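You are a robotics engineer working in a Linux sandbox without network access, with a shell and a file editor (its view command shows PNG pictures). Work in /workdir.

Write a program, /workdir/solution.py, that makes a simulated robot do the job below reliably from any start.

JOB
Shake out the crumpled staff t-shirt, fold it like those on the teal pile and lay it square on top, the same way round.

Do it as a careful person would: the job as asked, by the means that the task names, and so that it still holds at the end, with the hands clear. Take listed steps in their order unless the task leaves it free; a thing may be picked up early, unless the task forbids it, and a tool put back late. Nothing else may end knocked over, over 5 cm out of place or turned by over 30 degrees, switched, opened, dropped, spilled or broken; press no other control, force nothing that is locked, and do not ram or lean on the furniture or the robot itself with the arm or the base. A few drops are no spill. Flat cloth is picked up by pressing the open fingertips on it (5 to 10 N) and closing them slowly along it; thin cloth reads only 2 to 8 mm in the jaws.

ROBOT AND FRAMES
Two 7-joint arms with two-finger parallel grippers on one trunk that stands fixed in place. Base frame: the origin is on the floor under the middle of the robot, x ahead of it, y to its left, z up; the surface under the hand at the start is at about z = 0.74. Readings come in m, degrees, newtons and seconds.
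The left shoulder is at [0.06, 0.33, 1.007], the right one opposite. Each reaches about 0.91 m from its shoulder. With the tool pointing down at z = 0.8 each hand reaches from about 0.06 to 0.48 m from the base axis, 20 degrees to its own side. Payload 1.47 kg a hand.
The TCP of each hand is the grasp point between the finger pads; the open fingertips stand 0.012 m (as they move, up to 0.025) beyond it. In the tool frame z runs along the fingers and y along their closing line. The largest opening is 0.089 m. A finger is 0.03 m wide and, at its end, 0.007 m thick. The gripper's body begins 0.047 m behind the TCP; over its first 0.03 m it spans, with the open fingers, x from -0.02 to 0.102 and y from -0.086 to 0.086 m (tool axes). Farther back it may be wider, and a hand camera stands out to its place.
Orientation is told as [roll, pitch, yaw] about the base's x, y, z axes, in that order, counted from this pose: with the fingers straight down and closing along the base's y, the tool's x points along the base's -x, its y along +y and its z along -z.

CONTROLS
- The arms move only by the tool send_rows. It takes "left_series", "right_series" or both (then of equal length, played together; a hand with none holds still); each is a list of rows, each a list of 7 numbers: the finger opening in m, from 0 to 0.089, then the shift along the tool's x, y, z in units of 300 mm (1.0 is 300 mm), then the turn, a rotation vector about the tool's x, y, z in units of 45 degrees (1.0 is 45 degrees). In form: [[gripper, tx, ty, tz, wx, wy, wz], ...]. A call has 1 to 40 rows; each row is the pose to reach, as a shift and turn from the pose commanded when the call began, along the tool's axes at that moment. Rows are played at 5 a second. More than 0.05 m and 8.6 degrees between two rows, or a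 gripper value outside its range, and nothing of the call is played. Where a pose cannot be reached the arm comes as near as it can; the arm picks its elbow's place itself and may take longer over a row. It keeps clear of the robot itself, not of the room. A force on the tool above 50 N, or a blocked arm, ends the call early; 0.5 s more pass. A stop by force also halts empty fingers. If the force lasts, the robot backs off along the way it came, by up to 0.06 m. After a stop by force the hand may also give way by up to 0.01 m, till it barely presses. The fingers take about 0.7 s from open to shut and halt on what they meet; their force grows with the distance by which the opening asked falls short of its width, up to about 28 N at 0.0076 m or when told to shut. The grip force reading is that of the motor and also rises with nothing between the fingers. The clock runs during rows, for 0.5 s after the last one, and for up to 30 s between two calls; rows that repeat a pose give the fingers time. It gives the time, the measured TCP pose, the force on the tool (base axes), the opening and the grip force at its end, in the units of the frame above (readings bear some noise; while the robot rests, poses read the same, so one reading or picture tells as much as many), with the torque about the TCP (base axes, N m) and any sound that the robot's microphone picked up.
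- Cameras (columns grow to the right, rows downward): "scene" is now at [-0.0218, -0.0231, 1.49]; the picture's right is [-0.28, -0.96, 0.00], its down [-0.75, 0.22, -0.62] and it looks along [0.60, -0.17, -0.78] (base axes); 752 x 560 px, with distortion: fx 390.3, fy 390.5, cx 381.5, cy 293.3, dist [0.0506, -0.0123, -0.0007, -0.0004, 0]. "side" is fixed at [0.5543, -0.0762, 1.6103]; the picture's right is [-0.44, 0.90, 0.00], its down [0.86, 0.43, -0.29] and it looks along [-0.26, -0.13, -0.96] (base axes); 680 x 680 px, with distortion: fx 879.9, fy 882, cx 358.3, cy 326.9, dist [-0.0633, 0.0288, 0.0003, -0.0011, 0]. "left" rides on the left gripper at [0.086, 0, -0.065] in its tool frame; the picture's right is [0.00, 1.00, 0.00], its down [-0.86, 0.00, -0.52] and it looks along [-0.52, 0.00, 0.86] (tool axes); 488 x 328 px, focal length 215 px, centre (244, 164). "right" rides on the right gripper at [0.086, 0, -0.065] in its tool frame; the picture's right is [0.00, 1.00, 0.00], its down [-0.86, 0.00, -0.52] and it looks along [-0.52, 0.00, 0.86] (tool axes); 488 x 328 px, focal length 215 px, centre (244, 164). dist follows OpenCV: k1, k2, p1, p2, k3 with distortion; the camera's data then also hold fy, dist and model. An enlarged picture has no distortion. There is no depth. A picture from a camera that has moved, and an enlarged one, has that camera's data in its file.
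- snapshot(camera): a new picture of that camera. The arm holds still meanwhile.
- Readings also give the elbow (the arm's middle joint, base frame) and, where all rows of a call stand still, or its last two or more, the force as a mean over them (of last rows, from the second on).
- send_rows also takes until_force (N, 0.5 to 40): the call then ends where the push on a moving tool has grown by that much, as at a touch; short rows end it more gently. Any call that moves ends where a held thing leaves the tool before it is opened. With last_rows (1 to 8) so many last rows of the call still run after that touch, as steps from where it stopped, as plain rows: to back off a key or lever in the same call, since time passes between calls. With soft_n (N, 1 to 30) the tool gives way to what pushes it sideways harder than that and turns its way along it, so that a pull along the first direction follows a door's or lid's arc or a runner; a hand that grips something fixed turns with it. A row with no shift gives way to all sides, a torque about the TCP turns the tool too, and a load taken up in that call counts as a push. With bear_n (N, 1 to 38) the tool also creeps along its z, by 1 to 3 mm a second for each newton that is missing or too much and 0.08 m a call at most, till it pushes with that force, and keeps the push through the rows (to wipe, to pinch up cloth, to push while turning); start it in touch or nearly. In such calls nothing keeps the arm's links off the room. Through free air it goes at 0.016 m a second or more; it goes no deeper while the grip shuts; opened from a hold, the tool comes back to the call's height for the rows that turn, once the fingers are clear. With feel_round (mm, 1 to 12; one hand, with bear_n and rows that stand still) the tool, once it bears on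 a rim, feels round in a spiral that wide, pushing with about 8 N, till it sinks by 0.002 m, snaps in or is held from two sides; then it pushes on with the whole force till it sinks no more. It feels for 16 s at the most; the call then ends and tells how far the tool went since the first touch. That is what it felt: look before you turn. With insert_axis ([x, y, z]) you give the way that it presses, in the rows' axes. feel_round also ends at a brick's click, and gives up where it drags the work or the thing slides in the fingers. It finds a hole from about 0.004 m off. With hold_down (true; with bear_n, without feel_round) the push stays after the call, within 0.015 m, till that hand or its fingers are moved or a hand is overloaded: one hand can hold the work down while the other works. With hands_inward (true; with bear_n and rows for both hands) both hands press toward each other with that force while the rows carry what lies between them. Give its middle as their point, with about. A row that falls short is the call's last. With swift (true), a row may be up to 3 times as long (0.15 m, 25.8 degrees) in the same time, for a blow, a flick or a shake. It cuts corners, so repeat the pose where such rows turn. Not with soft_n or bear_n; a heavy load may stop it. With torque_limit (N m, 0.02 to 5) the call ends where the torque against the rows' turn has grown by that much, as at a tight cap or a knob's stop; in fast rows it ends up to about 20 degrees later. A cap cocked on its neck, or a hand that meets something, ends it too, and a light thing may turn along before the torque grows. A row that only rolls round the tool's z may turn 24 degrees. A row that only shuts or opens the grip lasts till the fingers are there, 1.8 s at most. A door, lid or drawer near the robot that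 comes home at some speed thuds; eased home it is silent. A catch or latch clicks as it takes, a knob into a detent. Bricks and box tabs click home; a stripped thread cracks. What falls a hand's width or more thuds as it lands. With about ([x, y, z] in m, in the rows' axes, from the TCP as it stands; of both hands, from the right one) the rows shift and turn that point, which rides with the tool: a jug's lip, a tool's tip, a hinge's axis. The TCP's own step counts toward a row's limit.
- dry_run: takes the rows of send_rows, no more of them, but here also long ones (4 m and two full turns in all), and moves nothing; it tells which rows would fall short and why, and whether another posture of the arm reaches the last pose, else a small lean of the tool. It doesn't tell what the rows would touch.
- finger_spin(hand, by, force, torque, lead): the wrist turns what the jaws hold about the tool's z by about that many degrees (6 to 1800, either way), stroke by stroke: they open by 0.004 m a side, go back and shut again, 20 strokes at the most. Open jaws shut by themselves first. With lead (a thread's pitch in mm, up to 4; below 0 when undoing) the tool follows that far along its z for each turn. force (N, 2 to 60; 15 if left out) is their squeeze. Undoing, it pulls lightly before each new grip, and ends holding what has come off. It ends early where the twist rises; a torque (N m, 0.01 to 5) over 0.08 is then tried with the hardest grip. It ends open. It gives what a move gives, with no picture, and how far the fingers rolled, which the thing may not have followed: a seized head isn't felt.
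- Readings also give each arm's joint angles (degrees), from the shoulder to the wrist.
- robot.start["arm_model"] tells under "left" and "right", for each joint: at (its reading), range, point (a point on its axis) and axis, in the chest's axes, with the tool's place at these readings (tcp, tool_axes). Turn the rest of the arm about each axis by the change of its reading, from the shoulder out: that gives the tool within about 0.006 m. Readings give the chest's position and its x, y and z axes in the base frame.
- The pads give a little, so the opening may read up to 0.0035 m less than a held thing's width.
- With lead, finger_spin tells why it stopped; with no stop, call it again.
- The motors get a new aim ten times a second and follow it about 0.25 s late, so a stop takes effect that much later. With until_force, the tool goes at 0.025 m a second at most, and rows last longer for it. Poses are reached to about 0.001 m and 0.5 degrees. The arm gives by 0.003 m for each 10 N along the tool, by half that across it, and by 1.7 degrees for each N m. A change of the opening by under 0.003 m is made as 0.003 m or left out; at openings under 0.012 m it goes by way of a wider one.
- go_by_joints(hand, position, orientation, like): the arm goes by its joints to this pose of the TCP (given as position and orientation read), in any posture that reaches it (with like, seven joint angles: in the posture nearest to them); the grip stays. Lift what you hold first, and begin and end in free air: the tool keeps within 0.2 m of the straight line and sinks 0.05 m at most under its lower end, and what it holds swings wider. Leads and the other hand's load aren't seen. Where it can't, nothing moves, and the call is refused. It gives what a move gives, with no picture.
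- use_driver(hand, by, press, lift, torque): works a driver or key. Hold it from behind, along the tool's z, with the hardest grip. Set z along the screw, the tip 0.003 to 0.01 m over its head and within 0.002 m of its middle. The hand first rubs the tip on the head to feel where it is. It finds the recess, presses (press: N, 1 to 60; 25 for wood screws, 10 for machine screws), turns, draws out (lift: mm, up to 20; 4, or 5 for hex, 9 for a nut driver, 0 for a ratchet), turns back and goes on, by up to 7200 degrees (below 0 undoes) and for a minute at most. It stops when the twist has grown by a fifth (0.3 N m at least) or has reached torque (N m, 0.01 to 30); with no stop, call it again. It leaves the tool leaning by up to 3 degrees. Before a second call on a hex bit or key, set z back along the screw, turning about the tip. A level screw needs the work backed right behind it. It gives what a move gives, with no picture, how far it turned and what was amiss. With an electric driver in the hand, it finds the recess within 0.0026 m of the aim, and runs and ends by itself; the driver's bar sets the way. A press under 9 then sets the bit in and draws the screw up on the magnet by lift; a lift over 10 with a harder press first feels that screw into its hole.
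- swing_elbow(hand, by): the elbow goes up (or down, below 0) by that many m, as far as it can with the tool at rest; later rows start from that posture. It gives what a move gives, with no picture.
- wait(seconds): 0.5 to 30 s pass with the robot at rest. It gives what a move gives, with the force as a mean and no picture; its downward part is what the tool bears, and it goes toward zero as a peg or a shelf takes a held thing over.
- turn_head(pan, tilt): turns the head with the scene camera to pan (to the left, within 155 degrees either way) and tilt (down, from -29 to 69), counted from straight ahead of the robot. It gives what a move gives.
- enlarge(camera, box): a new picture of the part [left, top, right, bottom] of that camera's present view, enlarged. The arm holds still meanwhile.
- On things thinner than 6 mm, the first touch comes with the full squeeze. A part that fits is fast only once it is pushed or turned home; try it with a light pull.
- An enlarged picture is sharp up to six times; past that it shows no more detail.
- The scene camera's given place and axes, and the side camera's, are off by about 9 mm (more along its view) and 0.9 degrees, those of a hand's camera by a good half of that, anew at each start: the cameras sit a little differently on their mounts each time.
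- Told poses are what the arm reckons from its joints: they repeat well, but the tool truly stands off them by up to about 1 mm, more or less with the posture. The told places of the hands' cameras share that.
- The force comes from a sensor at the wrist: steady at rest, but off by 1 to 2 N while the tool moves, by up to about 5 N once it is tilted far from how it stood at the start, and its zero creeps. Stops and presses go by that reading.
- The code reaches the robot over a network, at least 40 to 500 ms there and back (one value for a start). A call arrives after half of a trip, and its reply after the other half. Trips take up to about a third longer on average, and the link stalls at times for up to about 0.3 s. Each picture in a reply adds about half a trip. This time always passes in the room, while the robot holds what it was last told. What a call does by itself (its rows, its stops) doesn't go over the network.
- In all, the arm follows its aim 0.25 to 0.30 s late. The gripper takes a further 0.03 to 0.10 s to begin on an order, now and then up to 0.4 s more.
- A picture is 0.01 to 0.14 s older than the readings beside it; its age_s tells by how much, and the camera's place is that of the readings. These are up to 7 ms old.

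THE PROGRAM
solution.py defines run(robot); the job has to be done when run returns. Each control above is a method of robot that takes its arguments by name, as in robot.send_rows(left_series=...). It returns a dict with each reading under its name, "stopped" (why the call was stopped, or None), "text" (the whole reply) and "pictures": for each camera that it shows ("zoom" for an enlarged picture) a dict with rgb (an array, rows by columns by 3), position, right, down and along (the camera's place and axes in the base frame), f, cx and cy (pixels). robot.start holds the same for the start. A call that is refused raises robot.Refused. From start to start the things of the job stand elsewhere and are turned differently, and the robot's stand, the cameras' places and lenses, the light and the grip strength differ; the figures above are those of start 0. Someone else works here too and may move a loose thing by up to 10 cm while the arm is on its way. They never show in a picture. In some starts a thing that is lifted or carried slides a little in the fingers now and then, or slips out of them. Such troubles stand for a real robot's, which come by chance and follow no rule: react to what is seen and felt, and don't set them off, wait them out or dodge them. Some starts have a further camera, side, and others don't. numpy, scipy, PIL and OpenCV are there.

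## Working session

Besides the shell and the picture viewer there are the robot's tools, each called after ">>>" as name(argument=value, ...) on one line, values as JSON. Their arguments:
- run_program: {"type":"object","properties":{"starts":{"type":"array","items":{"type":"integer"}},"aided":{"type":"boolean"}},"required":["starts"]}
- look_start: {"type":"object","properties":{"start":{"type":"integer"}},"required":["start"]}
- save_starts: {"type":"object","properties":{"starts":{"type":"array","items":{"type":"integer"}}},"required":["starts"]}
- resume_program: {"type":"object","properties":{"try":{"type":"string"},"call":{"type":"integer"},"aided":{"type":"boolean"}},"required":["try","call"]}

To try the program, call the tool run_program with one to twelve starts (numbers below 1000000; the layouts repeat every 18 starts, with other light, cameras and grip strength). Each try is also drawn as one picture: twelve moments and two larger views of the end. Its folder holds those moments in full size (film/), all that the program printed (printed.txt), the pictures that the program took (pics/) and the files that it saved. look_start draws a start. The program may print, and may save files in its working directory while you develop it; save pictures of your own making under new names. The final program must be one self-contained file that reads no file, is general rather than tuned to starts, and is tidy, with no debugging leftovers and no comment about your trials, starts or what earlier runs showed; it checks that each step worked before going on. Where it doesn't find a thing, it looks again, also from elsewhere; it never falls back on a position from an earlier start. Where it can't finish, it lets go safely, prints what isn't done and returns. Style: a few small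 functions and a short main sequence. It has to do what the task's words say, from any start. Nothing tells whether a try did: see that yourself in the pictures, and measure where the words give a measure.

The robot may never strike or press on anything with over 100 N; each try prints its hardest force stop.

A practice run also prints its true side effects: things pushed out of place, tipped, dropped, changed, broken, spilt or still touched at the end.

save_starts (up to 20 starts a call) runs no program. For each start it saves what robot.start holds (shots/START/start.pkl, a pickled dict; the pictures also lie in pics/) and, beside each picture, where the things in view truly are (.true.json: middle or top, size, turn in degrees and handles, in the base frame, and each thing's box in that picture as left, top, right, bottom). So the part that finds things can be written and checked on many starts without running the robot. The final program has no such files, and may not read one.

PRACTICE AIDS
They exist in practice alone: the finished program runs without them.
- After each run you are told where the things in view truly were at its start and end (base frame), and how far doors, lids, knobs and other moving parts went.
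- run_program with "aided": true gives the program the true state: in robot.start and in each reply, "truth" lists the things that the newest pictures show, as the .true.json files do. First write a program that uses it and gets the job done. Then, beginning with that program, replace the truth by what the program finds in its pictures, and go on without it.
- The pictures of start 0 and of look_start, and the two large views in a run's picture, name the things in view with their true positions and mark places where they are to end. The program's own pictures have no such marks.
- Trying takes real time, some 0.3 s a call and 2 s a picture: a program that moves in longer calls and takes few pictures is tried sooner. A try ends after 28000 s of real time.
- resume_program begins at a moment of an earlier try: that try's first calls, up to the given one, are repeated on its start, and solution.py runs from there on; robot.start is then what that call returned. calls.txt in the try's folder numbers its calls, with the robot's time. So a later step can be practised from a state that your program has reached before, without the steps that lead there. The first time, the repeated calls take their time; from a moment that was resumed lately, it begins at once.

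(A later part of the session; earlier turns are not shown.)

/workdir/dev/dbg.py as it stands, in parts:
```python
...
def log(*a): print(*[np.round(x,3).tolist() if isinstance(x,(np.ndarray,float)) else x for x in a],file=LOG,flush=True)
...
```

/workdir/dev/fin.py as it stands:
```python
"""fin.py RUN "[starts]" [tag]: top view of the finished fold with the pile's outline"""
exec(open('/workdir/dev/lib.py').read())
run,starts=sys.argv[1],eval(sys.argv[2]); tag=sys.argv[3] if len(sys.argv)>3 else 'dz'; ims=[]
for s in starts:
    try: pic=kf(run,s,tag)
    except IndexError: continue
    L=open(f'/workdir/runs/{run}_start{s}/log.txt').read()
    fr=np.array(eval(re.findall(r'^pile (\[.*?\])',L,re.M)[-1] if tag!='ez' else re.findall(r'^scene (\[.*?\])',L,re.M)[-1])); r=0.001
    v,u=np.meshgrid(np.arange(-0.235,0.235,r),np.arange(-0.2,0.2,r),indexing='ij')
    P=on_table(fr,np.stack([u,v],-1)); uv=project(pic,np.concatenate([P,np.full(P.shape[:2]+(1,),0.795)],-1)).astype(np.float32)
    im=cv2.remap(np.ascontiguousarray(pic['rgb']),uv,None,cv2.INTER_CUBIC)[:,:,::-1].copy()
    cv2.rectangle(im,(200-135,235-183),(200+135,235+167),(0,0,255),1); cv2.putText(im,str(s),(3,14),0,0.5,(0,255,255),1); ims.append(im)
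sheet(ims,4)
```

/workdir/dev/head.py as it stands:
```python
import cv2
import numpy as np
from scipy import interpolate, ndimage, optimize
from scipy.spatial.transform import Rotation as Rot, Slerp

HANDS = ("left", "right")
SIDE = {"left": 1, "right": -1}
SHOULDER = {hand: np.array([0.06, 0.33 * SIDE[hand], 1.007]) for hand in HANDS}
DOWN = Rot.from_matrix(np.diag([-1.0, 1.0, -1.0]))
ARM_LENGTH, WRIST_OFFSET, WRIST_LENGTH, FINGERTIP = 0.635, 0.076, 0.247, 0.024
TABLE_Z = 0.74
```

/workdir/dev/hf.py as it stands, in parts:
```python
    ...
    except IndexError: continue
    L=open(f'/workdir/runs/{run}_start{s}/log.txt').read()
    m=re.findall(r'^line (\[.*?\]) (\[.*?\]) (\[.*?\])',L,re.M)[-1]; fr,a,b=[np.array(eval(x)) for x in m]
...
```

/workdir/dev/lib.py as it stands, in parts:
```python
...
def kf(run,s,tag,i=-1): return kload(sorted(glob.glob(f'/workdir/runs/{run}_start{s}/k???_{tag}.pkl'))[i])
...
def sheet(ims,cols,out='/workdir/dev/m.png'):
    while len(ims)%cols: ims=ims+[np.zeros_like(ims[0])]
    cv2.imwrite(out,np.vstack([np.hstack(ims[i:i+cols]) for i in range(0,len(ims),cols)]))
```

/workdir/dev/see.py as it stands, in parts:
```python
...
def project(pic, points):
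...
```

```bash
cd /workdir; for s in 76 83 78 88 74 81 80 84 77 73 75 85; do f=runs/014_start$s/log.txt; echo "== $s $(head -1 $f | tr -d "'" | sed 's/inset.*mid/mid/;s/aside.*pull: 0.003,//;s/end.*0.011,//')"; grep "^span\|^hem\|^missed\|untwist\|^taut\|^SETB\|KEEP done" $f | sed 's/\[.*\]//' | cut -c1-70 | tr '\n' ';'; echo; done; python3 dev/fin.py 014 "[76,83,78,88,74,81,80,84,77,73,75,85]" dz; sed -i 's/re.M)\[-1\] if tag!=/re.M)[0] if tag!=/' dev/fin.py;  python3 dev/fin.py 014 "[76,83,78,88,74,81,80,84,77,73,75,85]" dz
```

```text
== 76 4 {mid: 0.35, bite: 0.036,  u: (0.138, 0.121),  unscoop: 0, stroke: 0.02}
span 0.677;hem  0.003 0.412;taut 0.284 0.306 True;KEEP done;untwist refused right;span 0.377;
== 83 11 {mid: 0.356, bite: 0.046,  u: (0.138, 0.121),  unscoop: 1, stroke: 0.02}
span 0.655;hem  0.015 0.182;span 0.713;hem  0.006 0.415;taut 0.288 0.306 True;KEEP done;
== 78 6 {mid: 0.362, bite: 0.056,  u: (0.138, 0.121),  unscoop: 0, stroke: 0.02}
span 0.633;hem  0.005 0.413;untwist refused right;SETBACK the right hand holds no cloth;untwist refused right;span 0.571;hem  0.015 0.206;untwist refused right;missed the left hand fell short;untwist refused right;missed the left hand fell short;untwist refused right;missed the left hand fell short;SETBACK the fingers get no hold on the shirt;span 0.735;
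== 88 16 {mid: 0.35, bite: 0.036,  u: (0.138, 0.112),  unscoop: 1, stroke: 0.02}
span 0.672;hem  0.003 0.417;taut 0.296 0.321 True;KEEP done;span 0.625;
== 74 2 {mid: 0.356, bite: 0.046,  u: (0.138, 0.112),  unscoop: 0, stroke: 0.02}
span 0.669;hem  0.004 0.397;taut 0.282 0.304 True;KEEP done;
== 81 9 {mid: 0.362, bite: 0.056,  u: (0.138, 0.112),  unscoop: 1, stroke: 0.02}
span 0.665;hem  0.004 0.398;taut 0.275 0.29 True;KEEP done;
== 80 8 {mid: 0.35, bite: 0.036,  u: (0.138, 0.121),  unscoop: 0, stroke: 0.02}
span 0.634;hem  0.003 0.412;taut 0.304 0.324 True;KEEP done;span 0.62;
== 84 12 {mid: 0.356, bite: 0.046,  u: (0.138, 0.121),  unscoop: 1, stroke: 0.02}
span 0.663;hem  0.004 0.413;taut 0.282 0.311 True;KEEP done;untwist refused left;
== 77 5 {mid: 0.362, bite: 0.056,  u: (0.138, 0.121),  unscoop: 0, stroke: 0.02}
span 0.656;hem  0.005 0.394;taut 0.275 0.294 True;KEEP done;span 0.618;
== 73 1 {mid: 0.35, bite: 0.036,  u: (0.138, 0.112),  unscoop: 1, stroke: 0.02}
span 0.757;hem  0.015 0.256;span 0.677;hem  0.005 0.372;span 0.715;hem  0.003 0.406;taut 0.295 0.319 True;KEEP done;
== 75 3 {mid: 0.356, bite: 0.046,  u: (0.138, 0.112),  unscoop: 0, stroke: 0.02}
span 0.747;hem  0.013 0.248;span 0.689;hem  0.003 0.408;taut 0.288 0.304 True;KEEP done;
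== 85 13 {mid: 0.362, bite: 0.056,  u: (0.138, 0.112),  unscoop: 1, stroke: 0.02}
span 0.589;hem  0.018 0.218;span 0.61;hem  0.017 0.23;span 0.642;hem  0.015 0.137;span 0.666;hem  0.016 0.11;span 0.736;hem  0.016 0.276;SETBACK the shirt does not come to lie flat;span 0.758;
```

View /workdir/dev/m.png

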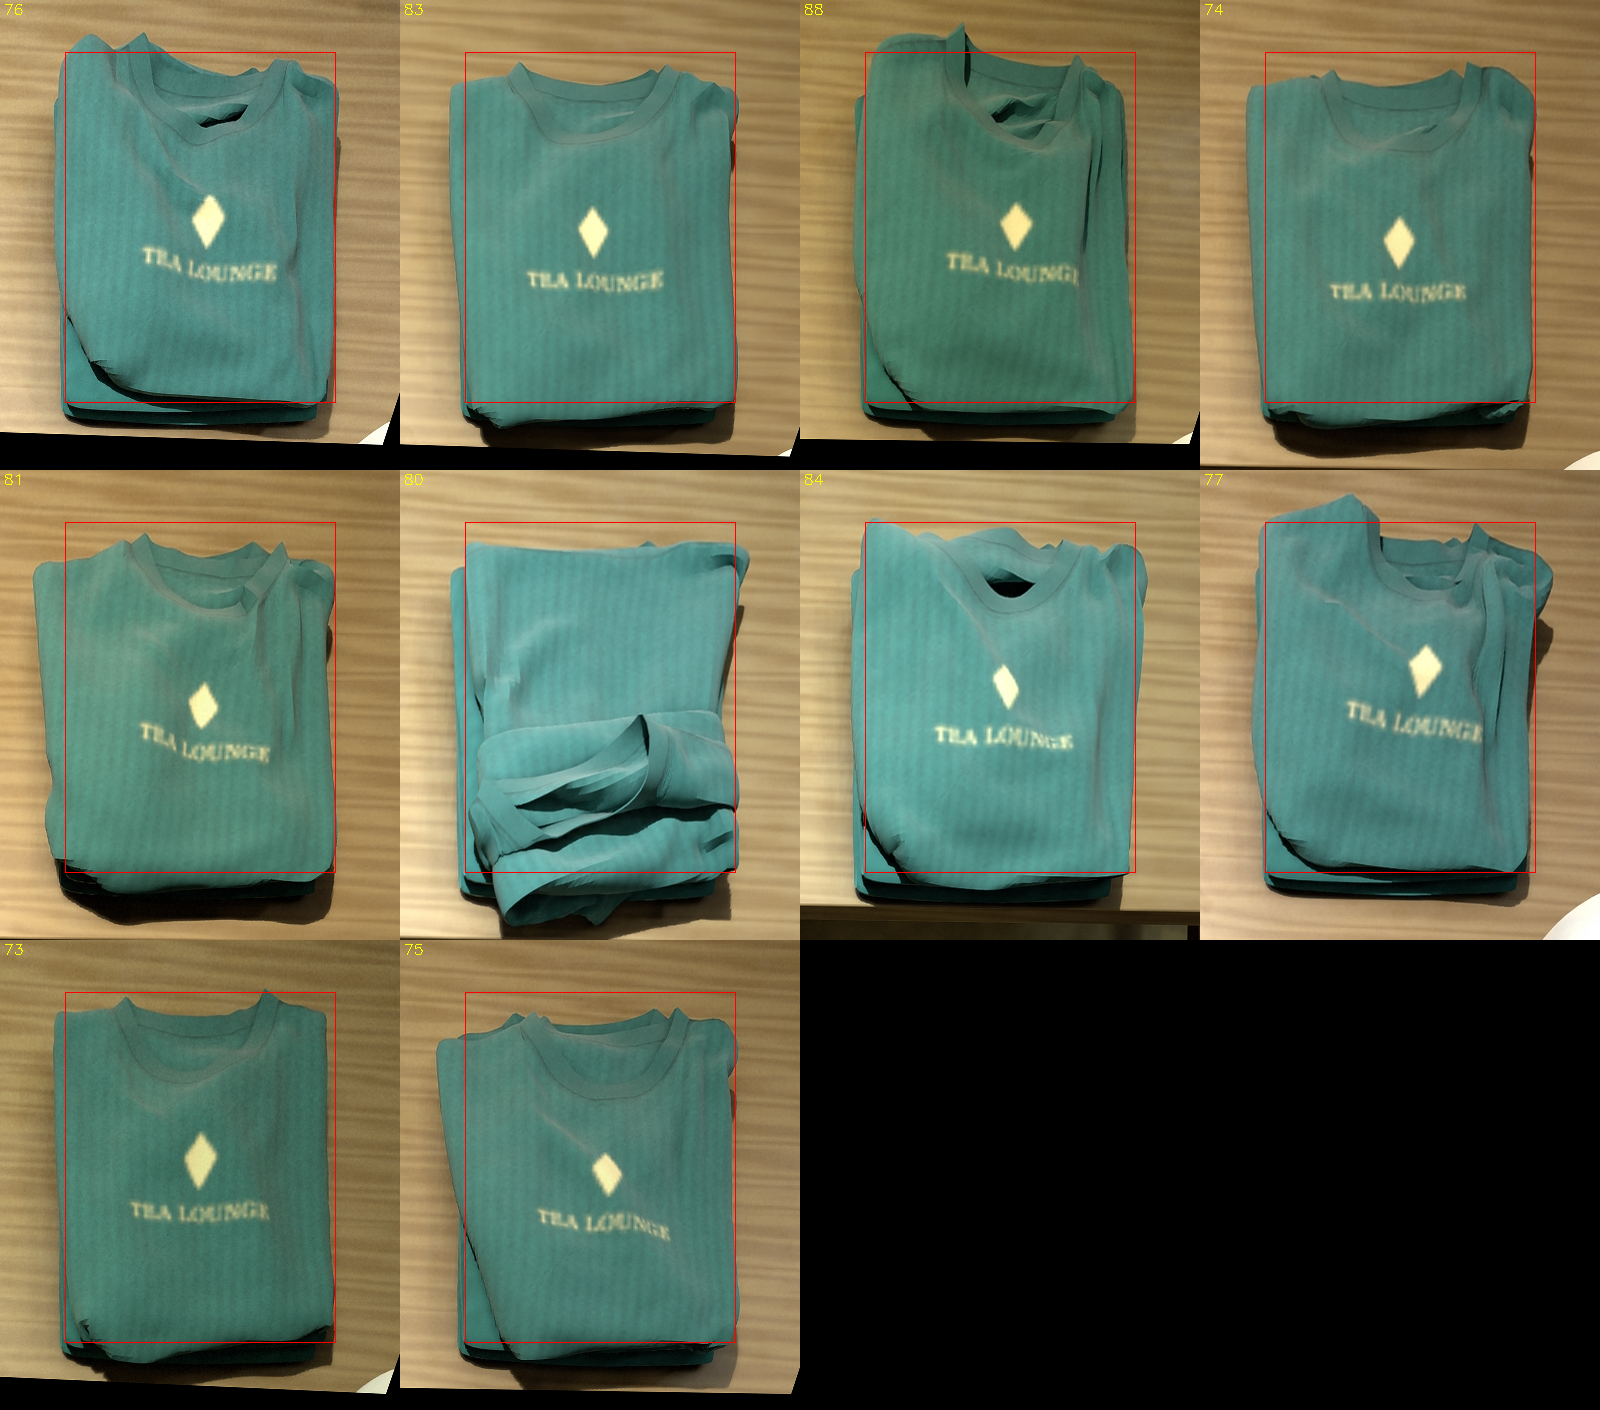

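```bash
cd /workdir && python3 dev/fin.py 014 "[76,83,88,74,81,84,77,73,75]" sz; python3 - <<'EOF'
import cv2
im=cv2.imread('/workdir/dev/m.png'); cv2.imwrite('/workdir/dev/m1.png',cv2.resize(im,None,fx=0.75,fy=0.75,interpolation=cv2.INTER_AREA))
exec(open('/workdir/dev/lib.py').read())
ims=[]
for s in [76,83,88,74,81,80,84,77,73,75]:
    for t in ('hang3','down'):
        p=kf('014',s,t,0); im=p['rgb'][:,:,::-1][60:540,230:680].copy() if t=='down' else p['rgb'][:,:,::-1][0:480,230:680].copy(); im=cv2.resize(im,None,fx=0.8,fy=0.8,interpolation=cv2.INTER_AREA); cv2.putText(im,f'{s} {t}',(3,14),0,0.5,(0,255,255),1); ims.append(im)
sheet(ims[::2]+ims[1::2],5)
EOF
```

```text
(no output)
```

View /workdir/dev/m1.png

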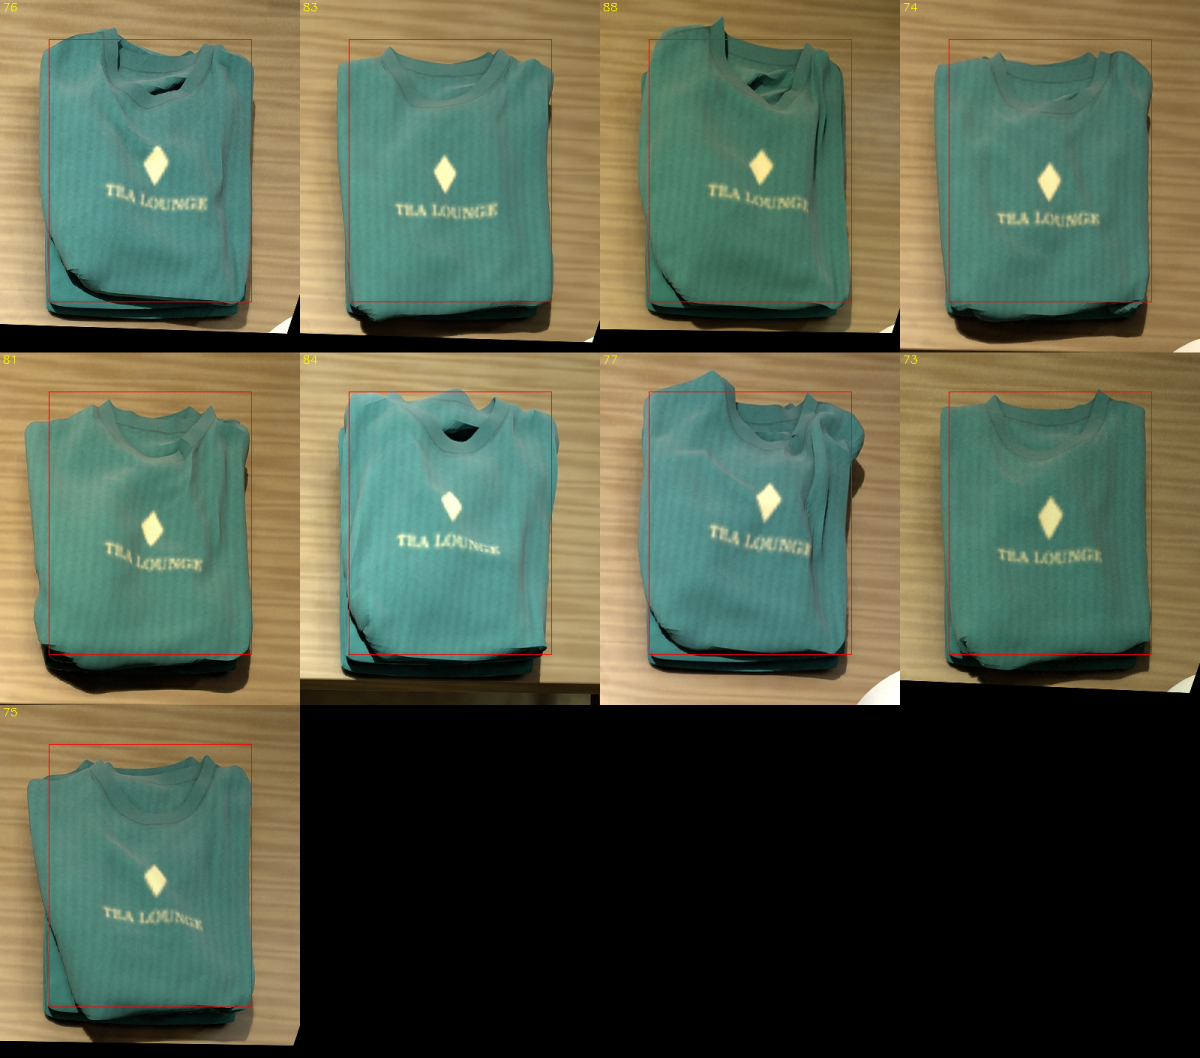

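View /workdir/dev/m.png

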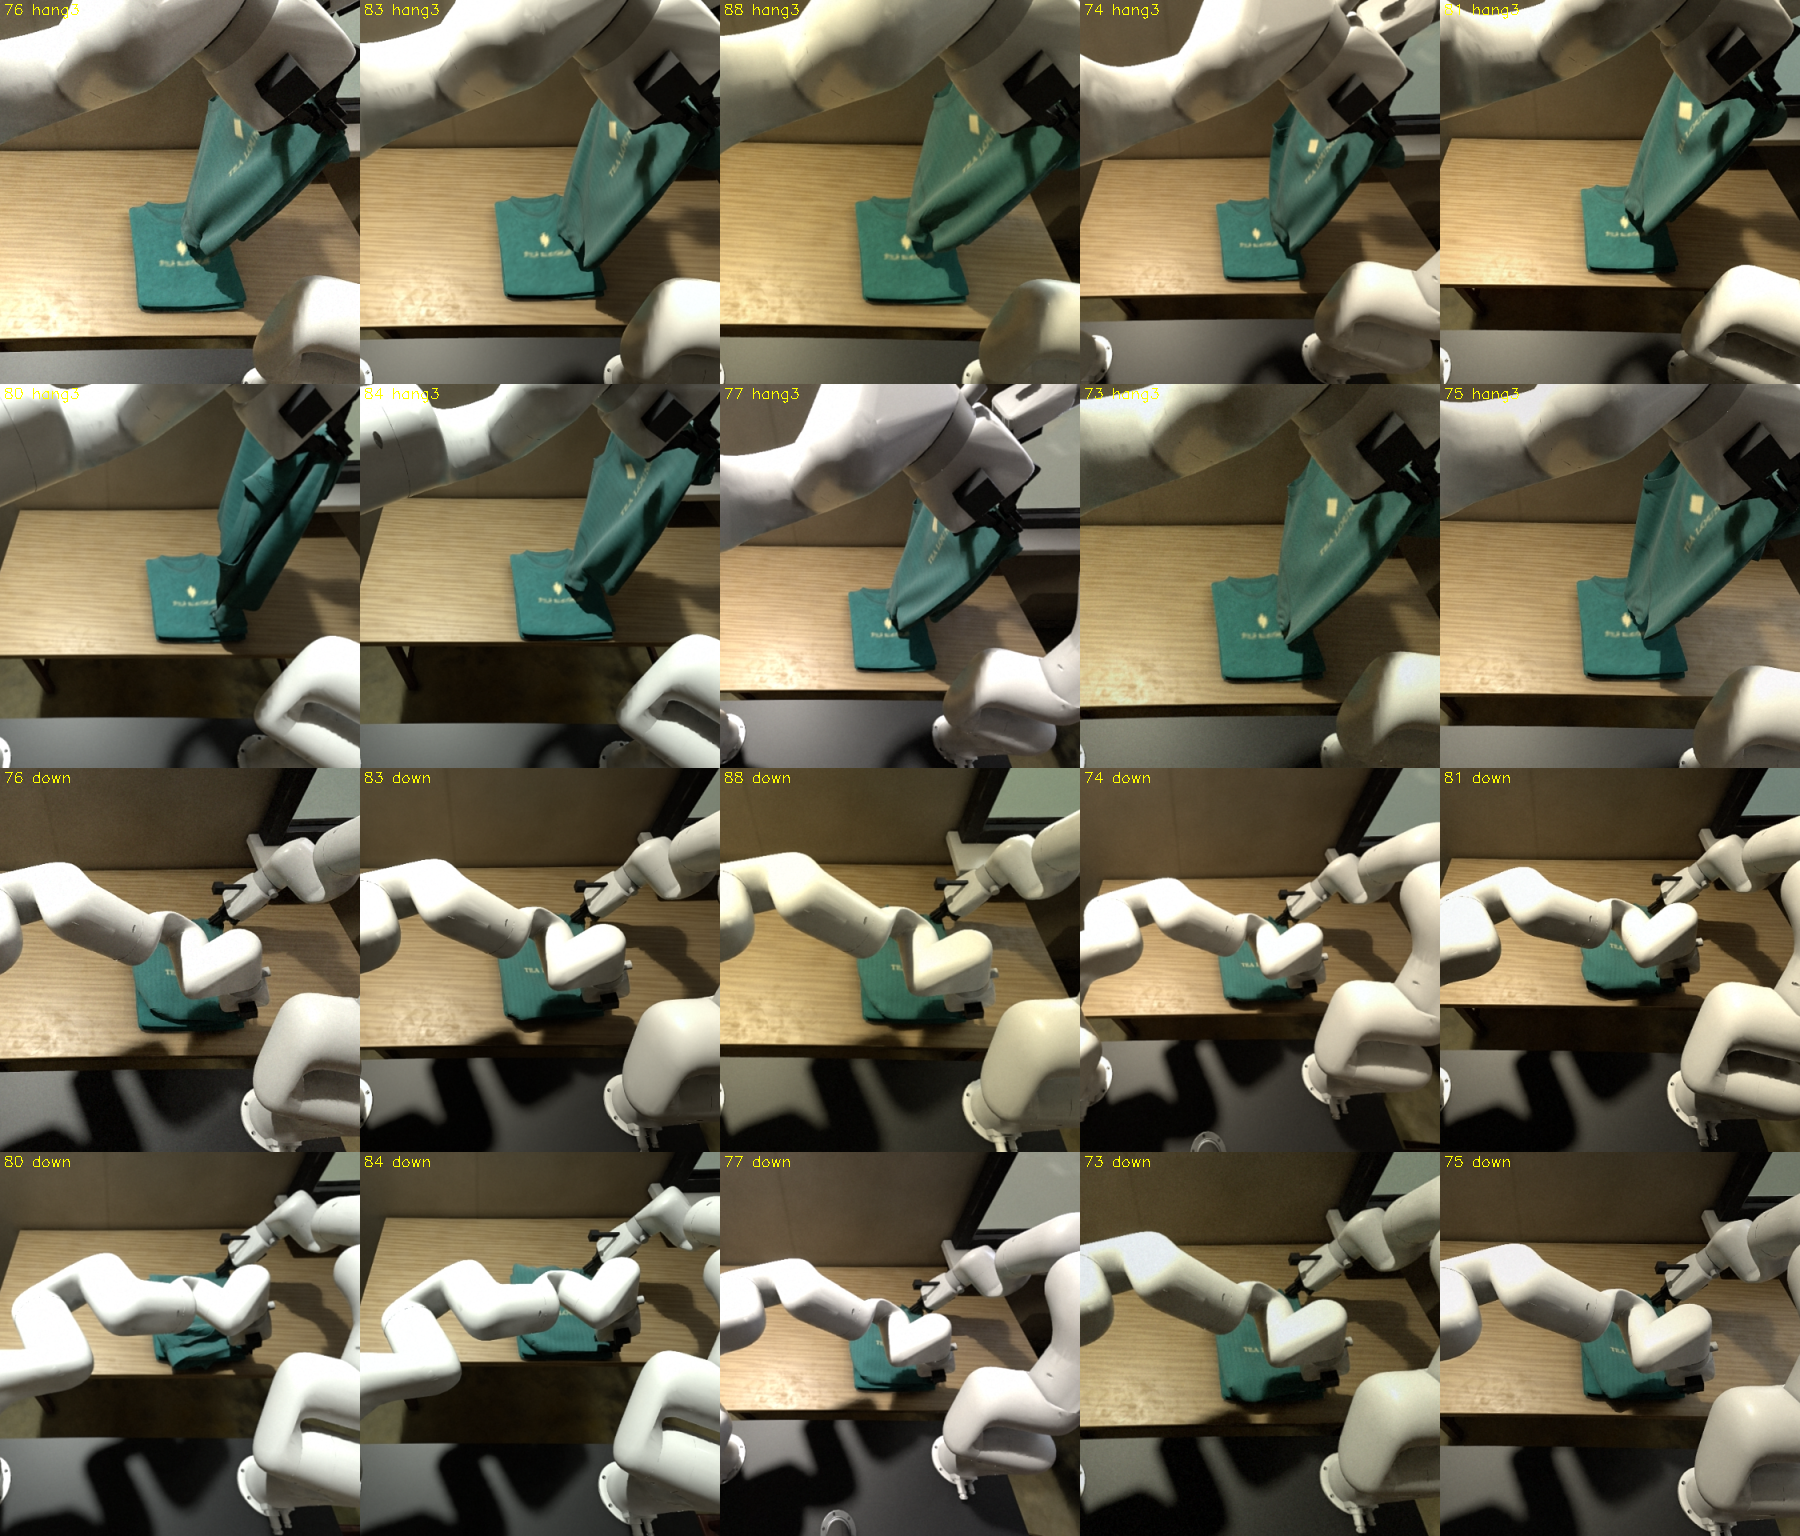

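```bash
cd /workdir && for s in 83 74 73 75 81 84 76 88 77 80 78; do f=runs/014_start$s/log.txt; echo "== $s"; grep -A30 "^aside" $f | grep send_rows | sed -n '3p;6p;8p' | cut -c1-150; done; python3 dev/hf.py 014 "[83,74,73,75,81,84,76,88,77,80,78]"
```

```text
== 83
75 send_rows 236.0 r51 | l [0.274, 0.123, 0.746] F[0.3, -0.1, 6.9] o0.0077 | r [0.558, 0.153, 0.753] F[1.3, -2.0, 8.4] o0.0037 
79 send_rows 244.6 r37 | l [0.267, 0.125, 1.299] F[2.8, 0.1, -0.9] o0.0047 | r [0.571, 0.149, 1.299] F[-2.9, -0.7, -0.8] o0.0031 stopped in row 2 (rig
81 send_rows 251.5 r75 | l [0.274, -0.253, 1.275] F[0.3, -0.3, -0.5] o0.0043 | r [0.571, -0.249, 1.274] F[-0.7, -0.4, -1.1] o0.0031 
== 74
59 send_rows 188.6 r46 | l [0.272, 0.104, 0.745] F[-0.6, 0.2, 6.0] o0.0043 | r [0.551, 0.141, 0.753] F[1.2, 0.6, 7.7] o0.0053 
63 send_rows 197.1 r24 | l [0.29, 0.105, 1.298] F[3.1, 0.2, -1.2] o0.0026 | r [0.592, 0.136, 1.299] F[-4.3, 0.6, -0.8] o0.005 stopped in row 2 (left h
65 send_rows 204.0 r43 | l [0.295, -0.267, 1.274] F[1.0, -0.1, -1.2] o0.0026 | r [0.588, -0.256, 1.273] F[-2.5, 0.7, -0.7] o0.0043 
== 73
89 send_rows 245.6 r52 | l [0.281, 0.118, 0.745] F[0.2, 0.2, 6.0] o0.0037 | r [0.572, 0.161, 0.753] F[0.0, 0.6, 8.8] o0.0028 
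93 send_rows 253.1 r19 | l [0.263, 0.117, 1.299] F[2.8, 0.4, -1.2] o0.0037 | r [0.58, 0.153, 1.299] F[-3.3, 1.6, -0.6] o0.0028 stopped in row 2 (left 
95 send_rows 259.1 r43 | l [0.275, -0.258, 1.273] F[0.3, 0.5, -1.4] o0.0037 | r [0.582, -0.243, 1.274] F[-1.3, 2.1, 0.5] o0.0028 
== 75
74 send_rows 212.7 r44 | l [0.28, 0.108, 0.745] F[-0.3, 1.4, 9.9] o0.0072 | r [0.565, 0.146, 0.754] F[2.2, 0.5, 8.0] o0.004 
78 send_rows 220.1 r26 | l [0.283, 0.109, 1.299] F[3.1, 0.4, -0.5] o0.0029 | r [0.583, 0.145, 1.298] F[-2.7, 0.2, -0.7] o0.0036 stopped in row 2 (left
80 send_rows 226.3 r47 | l [0.292, -0.274, 1.275] F[0.5, 0.1, -0.8] o0.0029 | r [0.585, -0.258, 1.276] F[-0.4, 0.3, -1.0] o0.0032 
== 81
59 send_rows 169.4 r46 | l [0.32, 0.077, 0.745] F[-0.3, 0.4, 5.9] o0.0035 | r [0.593, 0.111, 0.752] F[1.8, -0.3, 8.5] o0.0065 
63 send_rows 176.9 r23 | l [0.341, 0.08, 1.299] F[3.0, 0.6, -0.4] o0.0035 | r [0.628, 0.108, 1.298] F[-3.1, -0.4, -0.5] o0.0047 stopped in row 2 (left
65 send_rows 183.0 r47 | l [0.342, -0.286, 1.274] F[0.9, 0.5, -0.6] o0.0035 | r [0.623, -0.277, 1.274] F[-1.3, -0.3, -0.4] o0.0047 
== 84
59 send_rows 182.1 r57 | l [0.421, 0.011, 0.745] F[0.7, 0.8, 7.1] o0.0023 | r [0.7, 0.036, 0.753] F[1.2, -1.1, 7.1] o0.0043 
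63 send_rows 190.5 r24 | l [0.4, 0.01, 1.299] F[2.6, 0.2, -1.3] o0.0023 | r [0.709, 0.033, 1.298] F[-3.4, -0.9, -1.1] o0.004 stopped in row 2 (left ha
65 send_rows 196.9 r36 | l [0.404, -0.322, 1.275] F[2.0, 0.0, -1.2] o0.0023 | r [0.703, -0.32, 1.274] F[-3.2, -0.6, -1.1] o0.004 
== 76
60 send_rows 156.7 r43 | l [0.275, 0.114, 0.745] F[0.0, 0.8, 6.8] o0.0024 | r [0.555, 0.14, 0.753] F[1.8, -1.6, 6.9] o0.0036 
64 send_rows 164.1 r18 | l [0.269, 0.115, 1.299] F[2.3, -0.3, -0.8] o0.0024 | r [0.574, 0.136, 1.3] F[-2.6, -1.2, 0.4] o0.0036 stopped in row 2 (left 
66 send_rows 170.0 r38 | l [0.274, -0.257, 1.274] F[0.5, -0.4, -0.6] o0.0024 | r [0.57, -0.255, 1.276] F[-0.4, -1.5, 0.4] o0.0036 
== 88
58 send_rows 159.9 r46 | l [0.272, 0.12, 0.745] F[-0.1, 1.3, 6.6] o0.0024 | r [0.563, 0.163, 0.754] F[1.9, -0.6, 7.6] o0.0039 
62 send_rows 167.8 r23 | l [0.25, 0.12, 1.298] F[2.6, 0.3, -1.2] o0.0024 | r [0.568, 0.156, 1.298] F[-2.6, -0.1, -0.7] o0.0036 stopped in row 2 (left 
64 send_rows 173.9 r37 | l [0.258, -0.254, 1.275] F[1.0, 0.3, -0.9] o0.0024 | r [0.57, -0.238, 1.276] F[-1.2, 0.0, -0.9] o0.0033 
== 77
59 send_rows 158.6 r42 | l [0.274, 0.114, 0.745] F[0.3, 0.3, 7.0] o0.0023 | r [0.546, 0.143, 0.753] F[1.8, 0.1, 8.1] o0.0043 
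63 send_rows 166.1 r17 | l [0.266, 0.115, 1.299] F[2.9, -0.3, -0.8] o0.0023 | r [0.559, 0.14, 1.299] F[-2.5, 0.0, -0.5] o0.0036 stopped in row 2 (righ
65 send_rows 172.1 r40 | l [0.275, -0.254, 1.274] F[1.7, -0.1, -0.1] o0.0023 | r [0.558, -0.251, 1.273] F[-1.1, 0.2, -0.5] o0.0036 
== 80
59 send_rows 167.8 r39 | l [0.371, 0.071, 0.744] F[0.9, -0.2, 6.4] o0.0053 | r [0.672, 0.093, 0.752] F[2.0, -0.4, 7.3] o0.0029 
63 send_rows 175.5 r22 | l [0.385, 0.073, 1.298] F[2.8, 0.3, -0.6] o0.0033 | r [0.706, 0.094, 1.299] F[-3.1, -0.5, -0.6] o0.0029 stopped in row 2 (rig
65 send_rows 181.6 r45 | l [0.388, -0.302, 1.276] F[2.5, 0.5, 0.1] o0.0033 | r [0.7, -0.301, 1.275] F[-2.4, 0.2, -0.2] o0.0029 
== 78
83 hem L,R [0.316 0.295] neck 0.34 B 0.339 u [-0.221  0.25   0.004]
74 hem L,R [0.317 0.3  ] neck 0.333 B 0.333 u [-0.239  0.138  0.004]
73 hem L,R [0.317 0.308] neck 0.336 B 0.336 u [-0.238  0.222  0.01 ]
75 hem L,R [0.319 0.312] neck 0.337 B 0.339 u [-0.242  0.227  0.009]
81 hem L,R [0.314 0.299] neck 0.338 B 0.337 u [-0.253  0.168  0.007]
84 hem L,R [0.313 0.313] neck 0.342 B 0.334 u [-0.24   0.223  0.005]
76 hem L,R [0.323 0.322] neck 0.332 B 0.326 u [-0.248  0.238  0.   ]
88 hem L,R [0.323 0.315] neck 0.34 B 0.336 u [-0.245  0.233  0.006]
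77 hem L,R [0.311 0.31 ] neck 0.338 B 0.336 u [-0.237  0.232  0.006]
80 hem L,R [0.33  0.318] neck 0.178 B 0.346 u [-0.233  0.169  0.111]
```

View /workdir/dev/m.png

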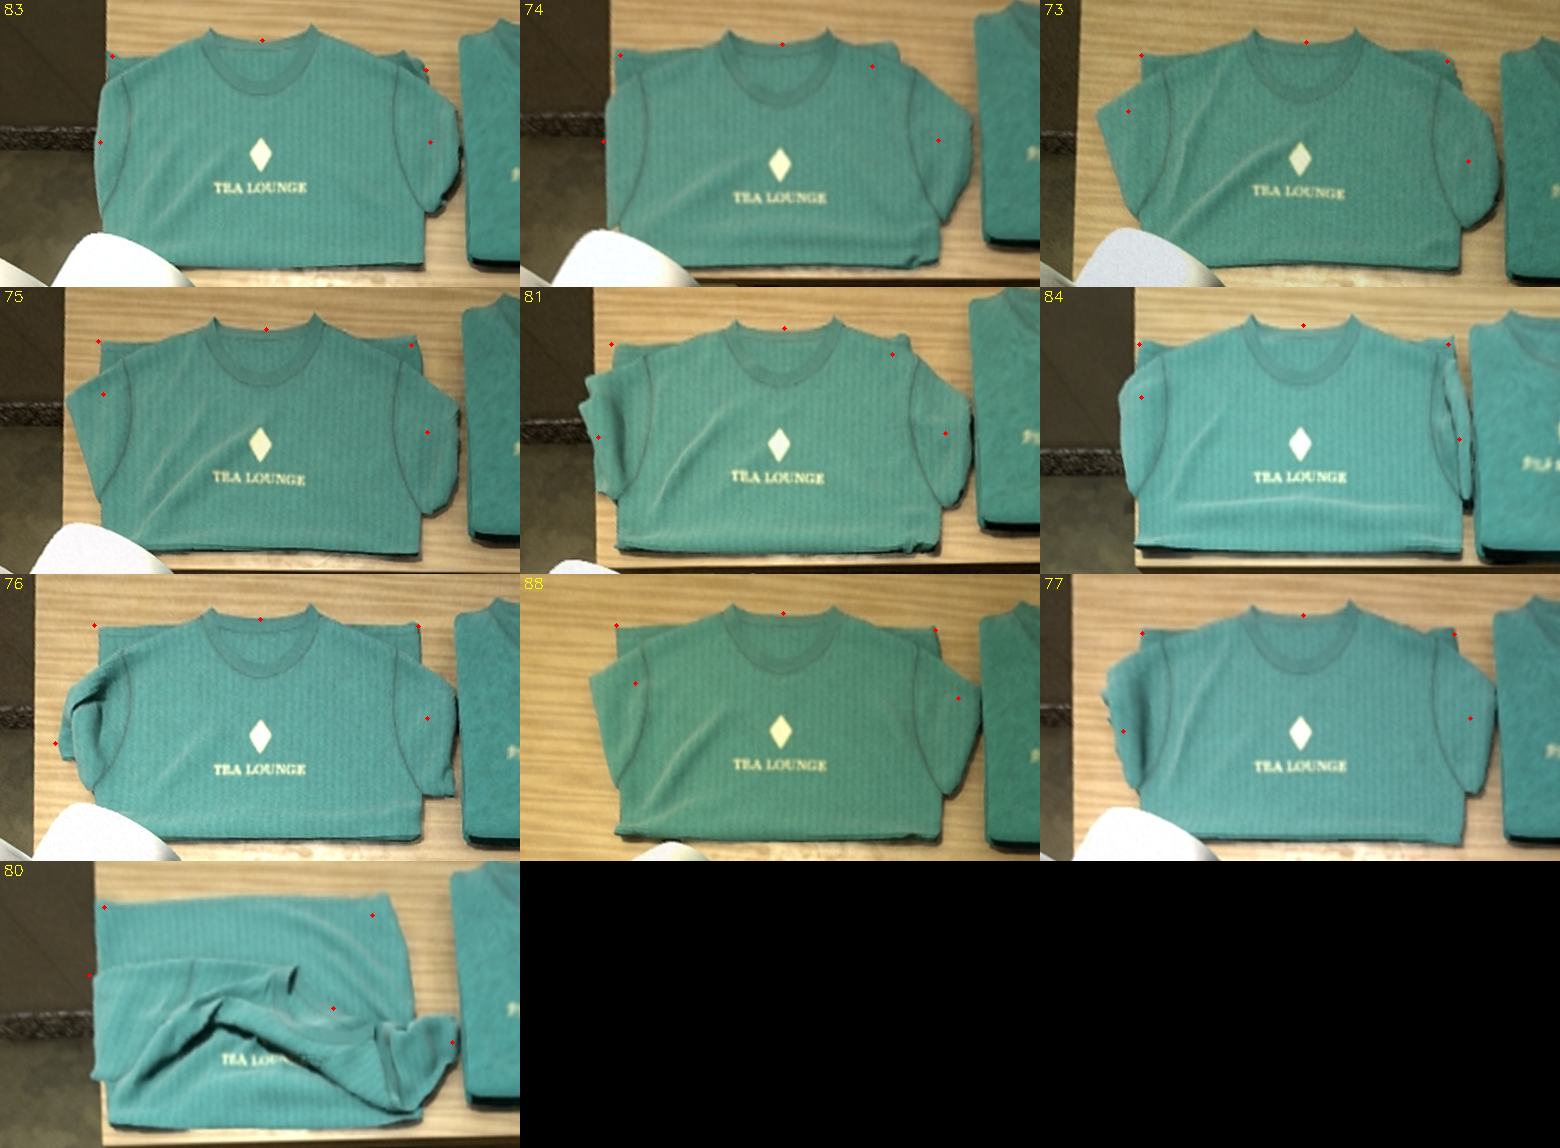

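```bash
cd /workdir && python3 - <<'EOF'
exec(open('/workdir/dev/lib.py').read())
ims=[]
for run,ss in (('014',[83,74,73,75,81,84,76,88,77]),('013',[58,55,59,65,56,70])):
  for s in ss:
    p=kf(run,s,'hang3',0); L=open(f'/workdir/runs/{run}_start{s}/log.txt').read(); l=L[:L.index('KEEP hang3')]; m=re.findall(r'\| l (\[.*?\]).*?\| r (\[.*?\])',l)[-1]; a,b=[np.array(eval(x)) for x in m]
    # view in the hanging plane
    r=0.0015; e=(b-a)/np.linalg.norm(b-a); z,t=np.meshgrid(np.arange(0.03,-0.55,-r),np.arange(-0.1,0.45,r),indexing='ij')
    Pn=a+t[...,None]*e+z[...,None]*np.array([0,0,1.]); uv=project(p,Pn).astype(np.float32)
    im=cv2.remap(np.ascontiguousarray(p['rgb']),uv,None,cv2.INTER_CUBIC)[:,:,::-1].copy(); im=np.clip(im*1.4,0,255).astype(np.uint8)
    cv2.line(im,(int(0.1/r),0),(int(0.1/r),400),(0,0,255),1); cv2.putText(im,f'{s}',(3,14),0,0.5,(0,255,255),1); ims.append(im)
sheet(ims,5)
EOF
for s in 58 55 59 65 56 70 63 62 66 57 67; do f=runs/013_start$s/log.txt; echo -n "$s "; grep -A30 "^aside" $f | grep send_rows | sed -n '3p;6p' | grep -o " o0[.0-9]*" | tr -d '\n'; echo; done; grep -A12 "KEEP dz" runs/014_start83/log.txt | cut -c1-170
```

```text
58  o0.0028 o0.0052 o0.0028 o0.0044
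55  o0.0065 o0.0049 o0.0052 o0.004
59  o0.0068 o0.0068 o0.0041 o0.006
65  o0.004 o0.0048 o0.0036 o0.0048
56  o0.0056 o0.0052 o0.0043 o0.0041
70  o0.0045 o0.0039 o0.0039 o0.0025
63  o0.0025 o0.0065 o0.0025 o0.0045
62  o0.0052 o0.0032 o0.0048 o0.0028
66  o0.008 o0.0048 o0.004 o0.0044
57  o0.0051 o0.004 o0.004 o0.004
67  o0.0024 o0.006 o0.0024 o0.0043
KEEP dz
92 send_rows 283.1 r6 | l [0.548, -0.07, 0.818] F[0.1, -0.2, 0.1] o0.0211 | r [0.554, -0.28, 0.82] F[0.2, -0.2, 0.4] o0.0205 
93 send_rows 286.2 r18 | l [0.548, -0.074, 0.805] F[0.0, -0.3, 0.1] o0.0211 | r [0.553, -0.277, 0.809] F[0.3, -0.3, 0.1] o0.0205 
94 send_rows 288.1 r17 | l [0.568, -0.075, 0.8] F[0.0, -0.3, 0.4] o0.0211 | r [0.573, -0.276, 0.804] F[0.1, -0.2, 0.1] o0.0205 
95 send_rows 290.6 r14 | l [0.568, 0.101, 1.001] F[0.0, -0.5, -0.1] o0.0211 | r [0.572, -0.3, 1.0] F[-0.2, -0.1, -0.1] o0.0205 
96 send_rows 295.4 r5 | l [0.218, 0.599, 1.083] F[0.3, -0.4, -0.2] o0.0508 | r [0.22, -0.599, 1.081] F[0.0, -0.2, 0.3] o0.0508 
97 snapshot 295.4 r2 | l [0.218, 0.599, 1.083] F[0.3, -0.4, -0.2] o0.0508 | r [0.22, -0.599, 1.081] F[0.0, -0.2, 0.3] o0.0508 
   TRUE [[0.493, -0.216, 0.789], [0.543, -0.214, 0.786], [0.479, -0.123, 0.794], [0.481, -0.222, 0.78]] [0.596, -0.173, 0.781] 0.28 0.82 C [[0.577, -0.317, 0.79], [0.583,
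KEEP smooth
98 enlarge 295.4 r1 | l [0.218, 0.599, 1.083] F[0.3, -0.4, -0.2] o0.0508 | r [0.22, -0.599, 1.081] F[0.0, -0.2, 0.3] o0.0508 
KEEP sz
```

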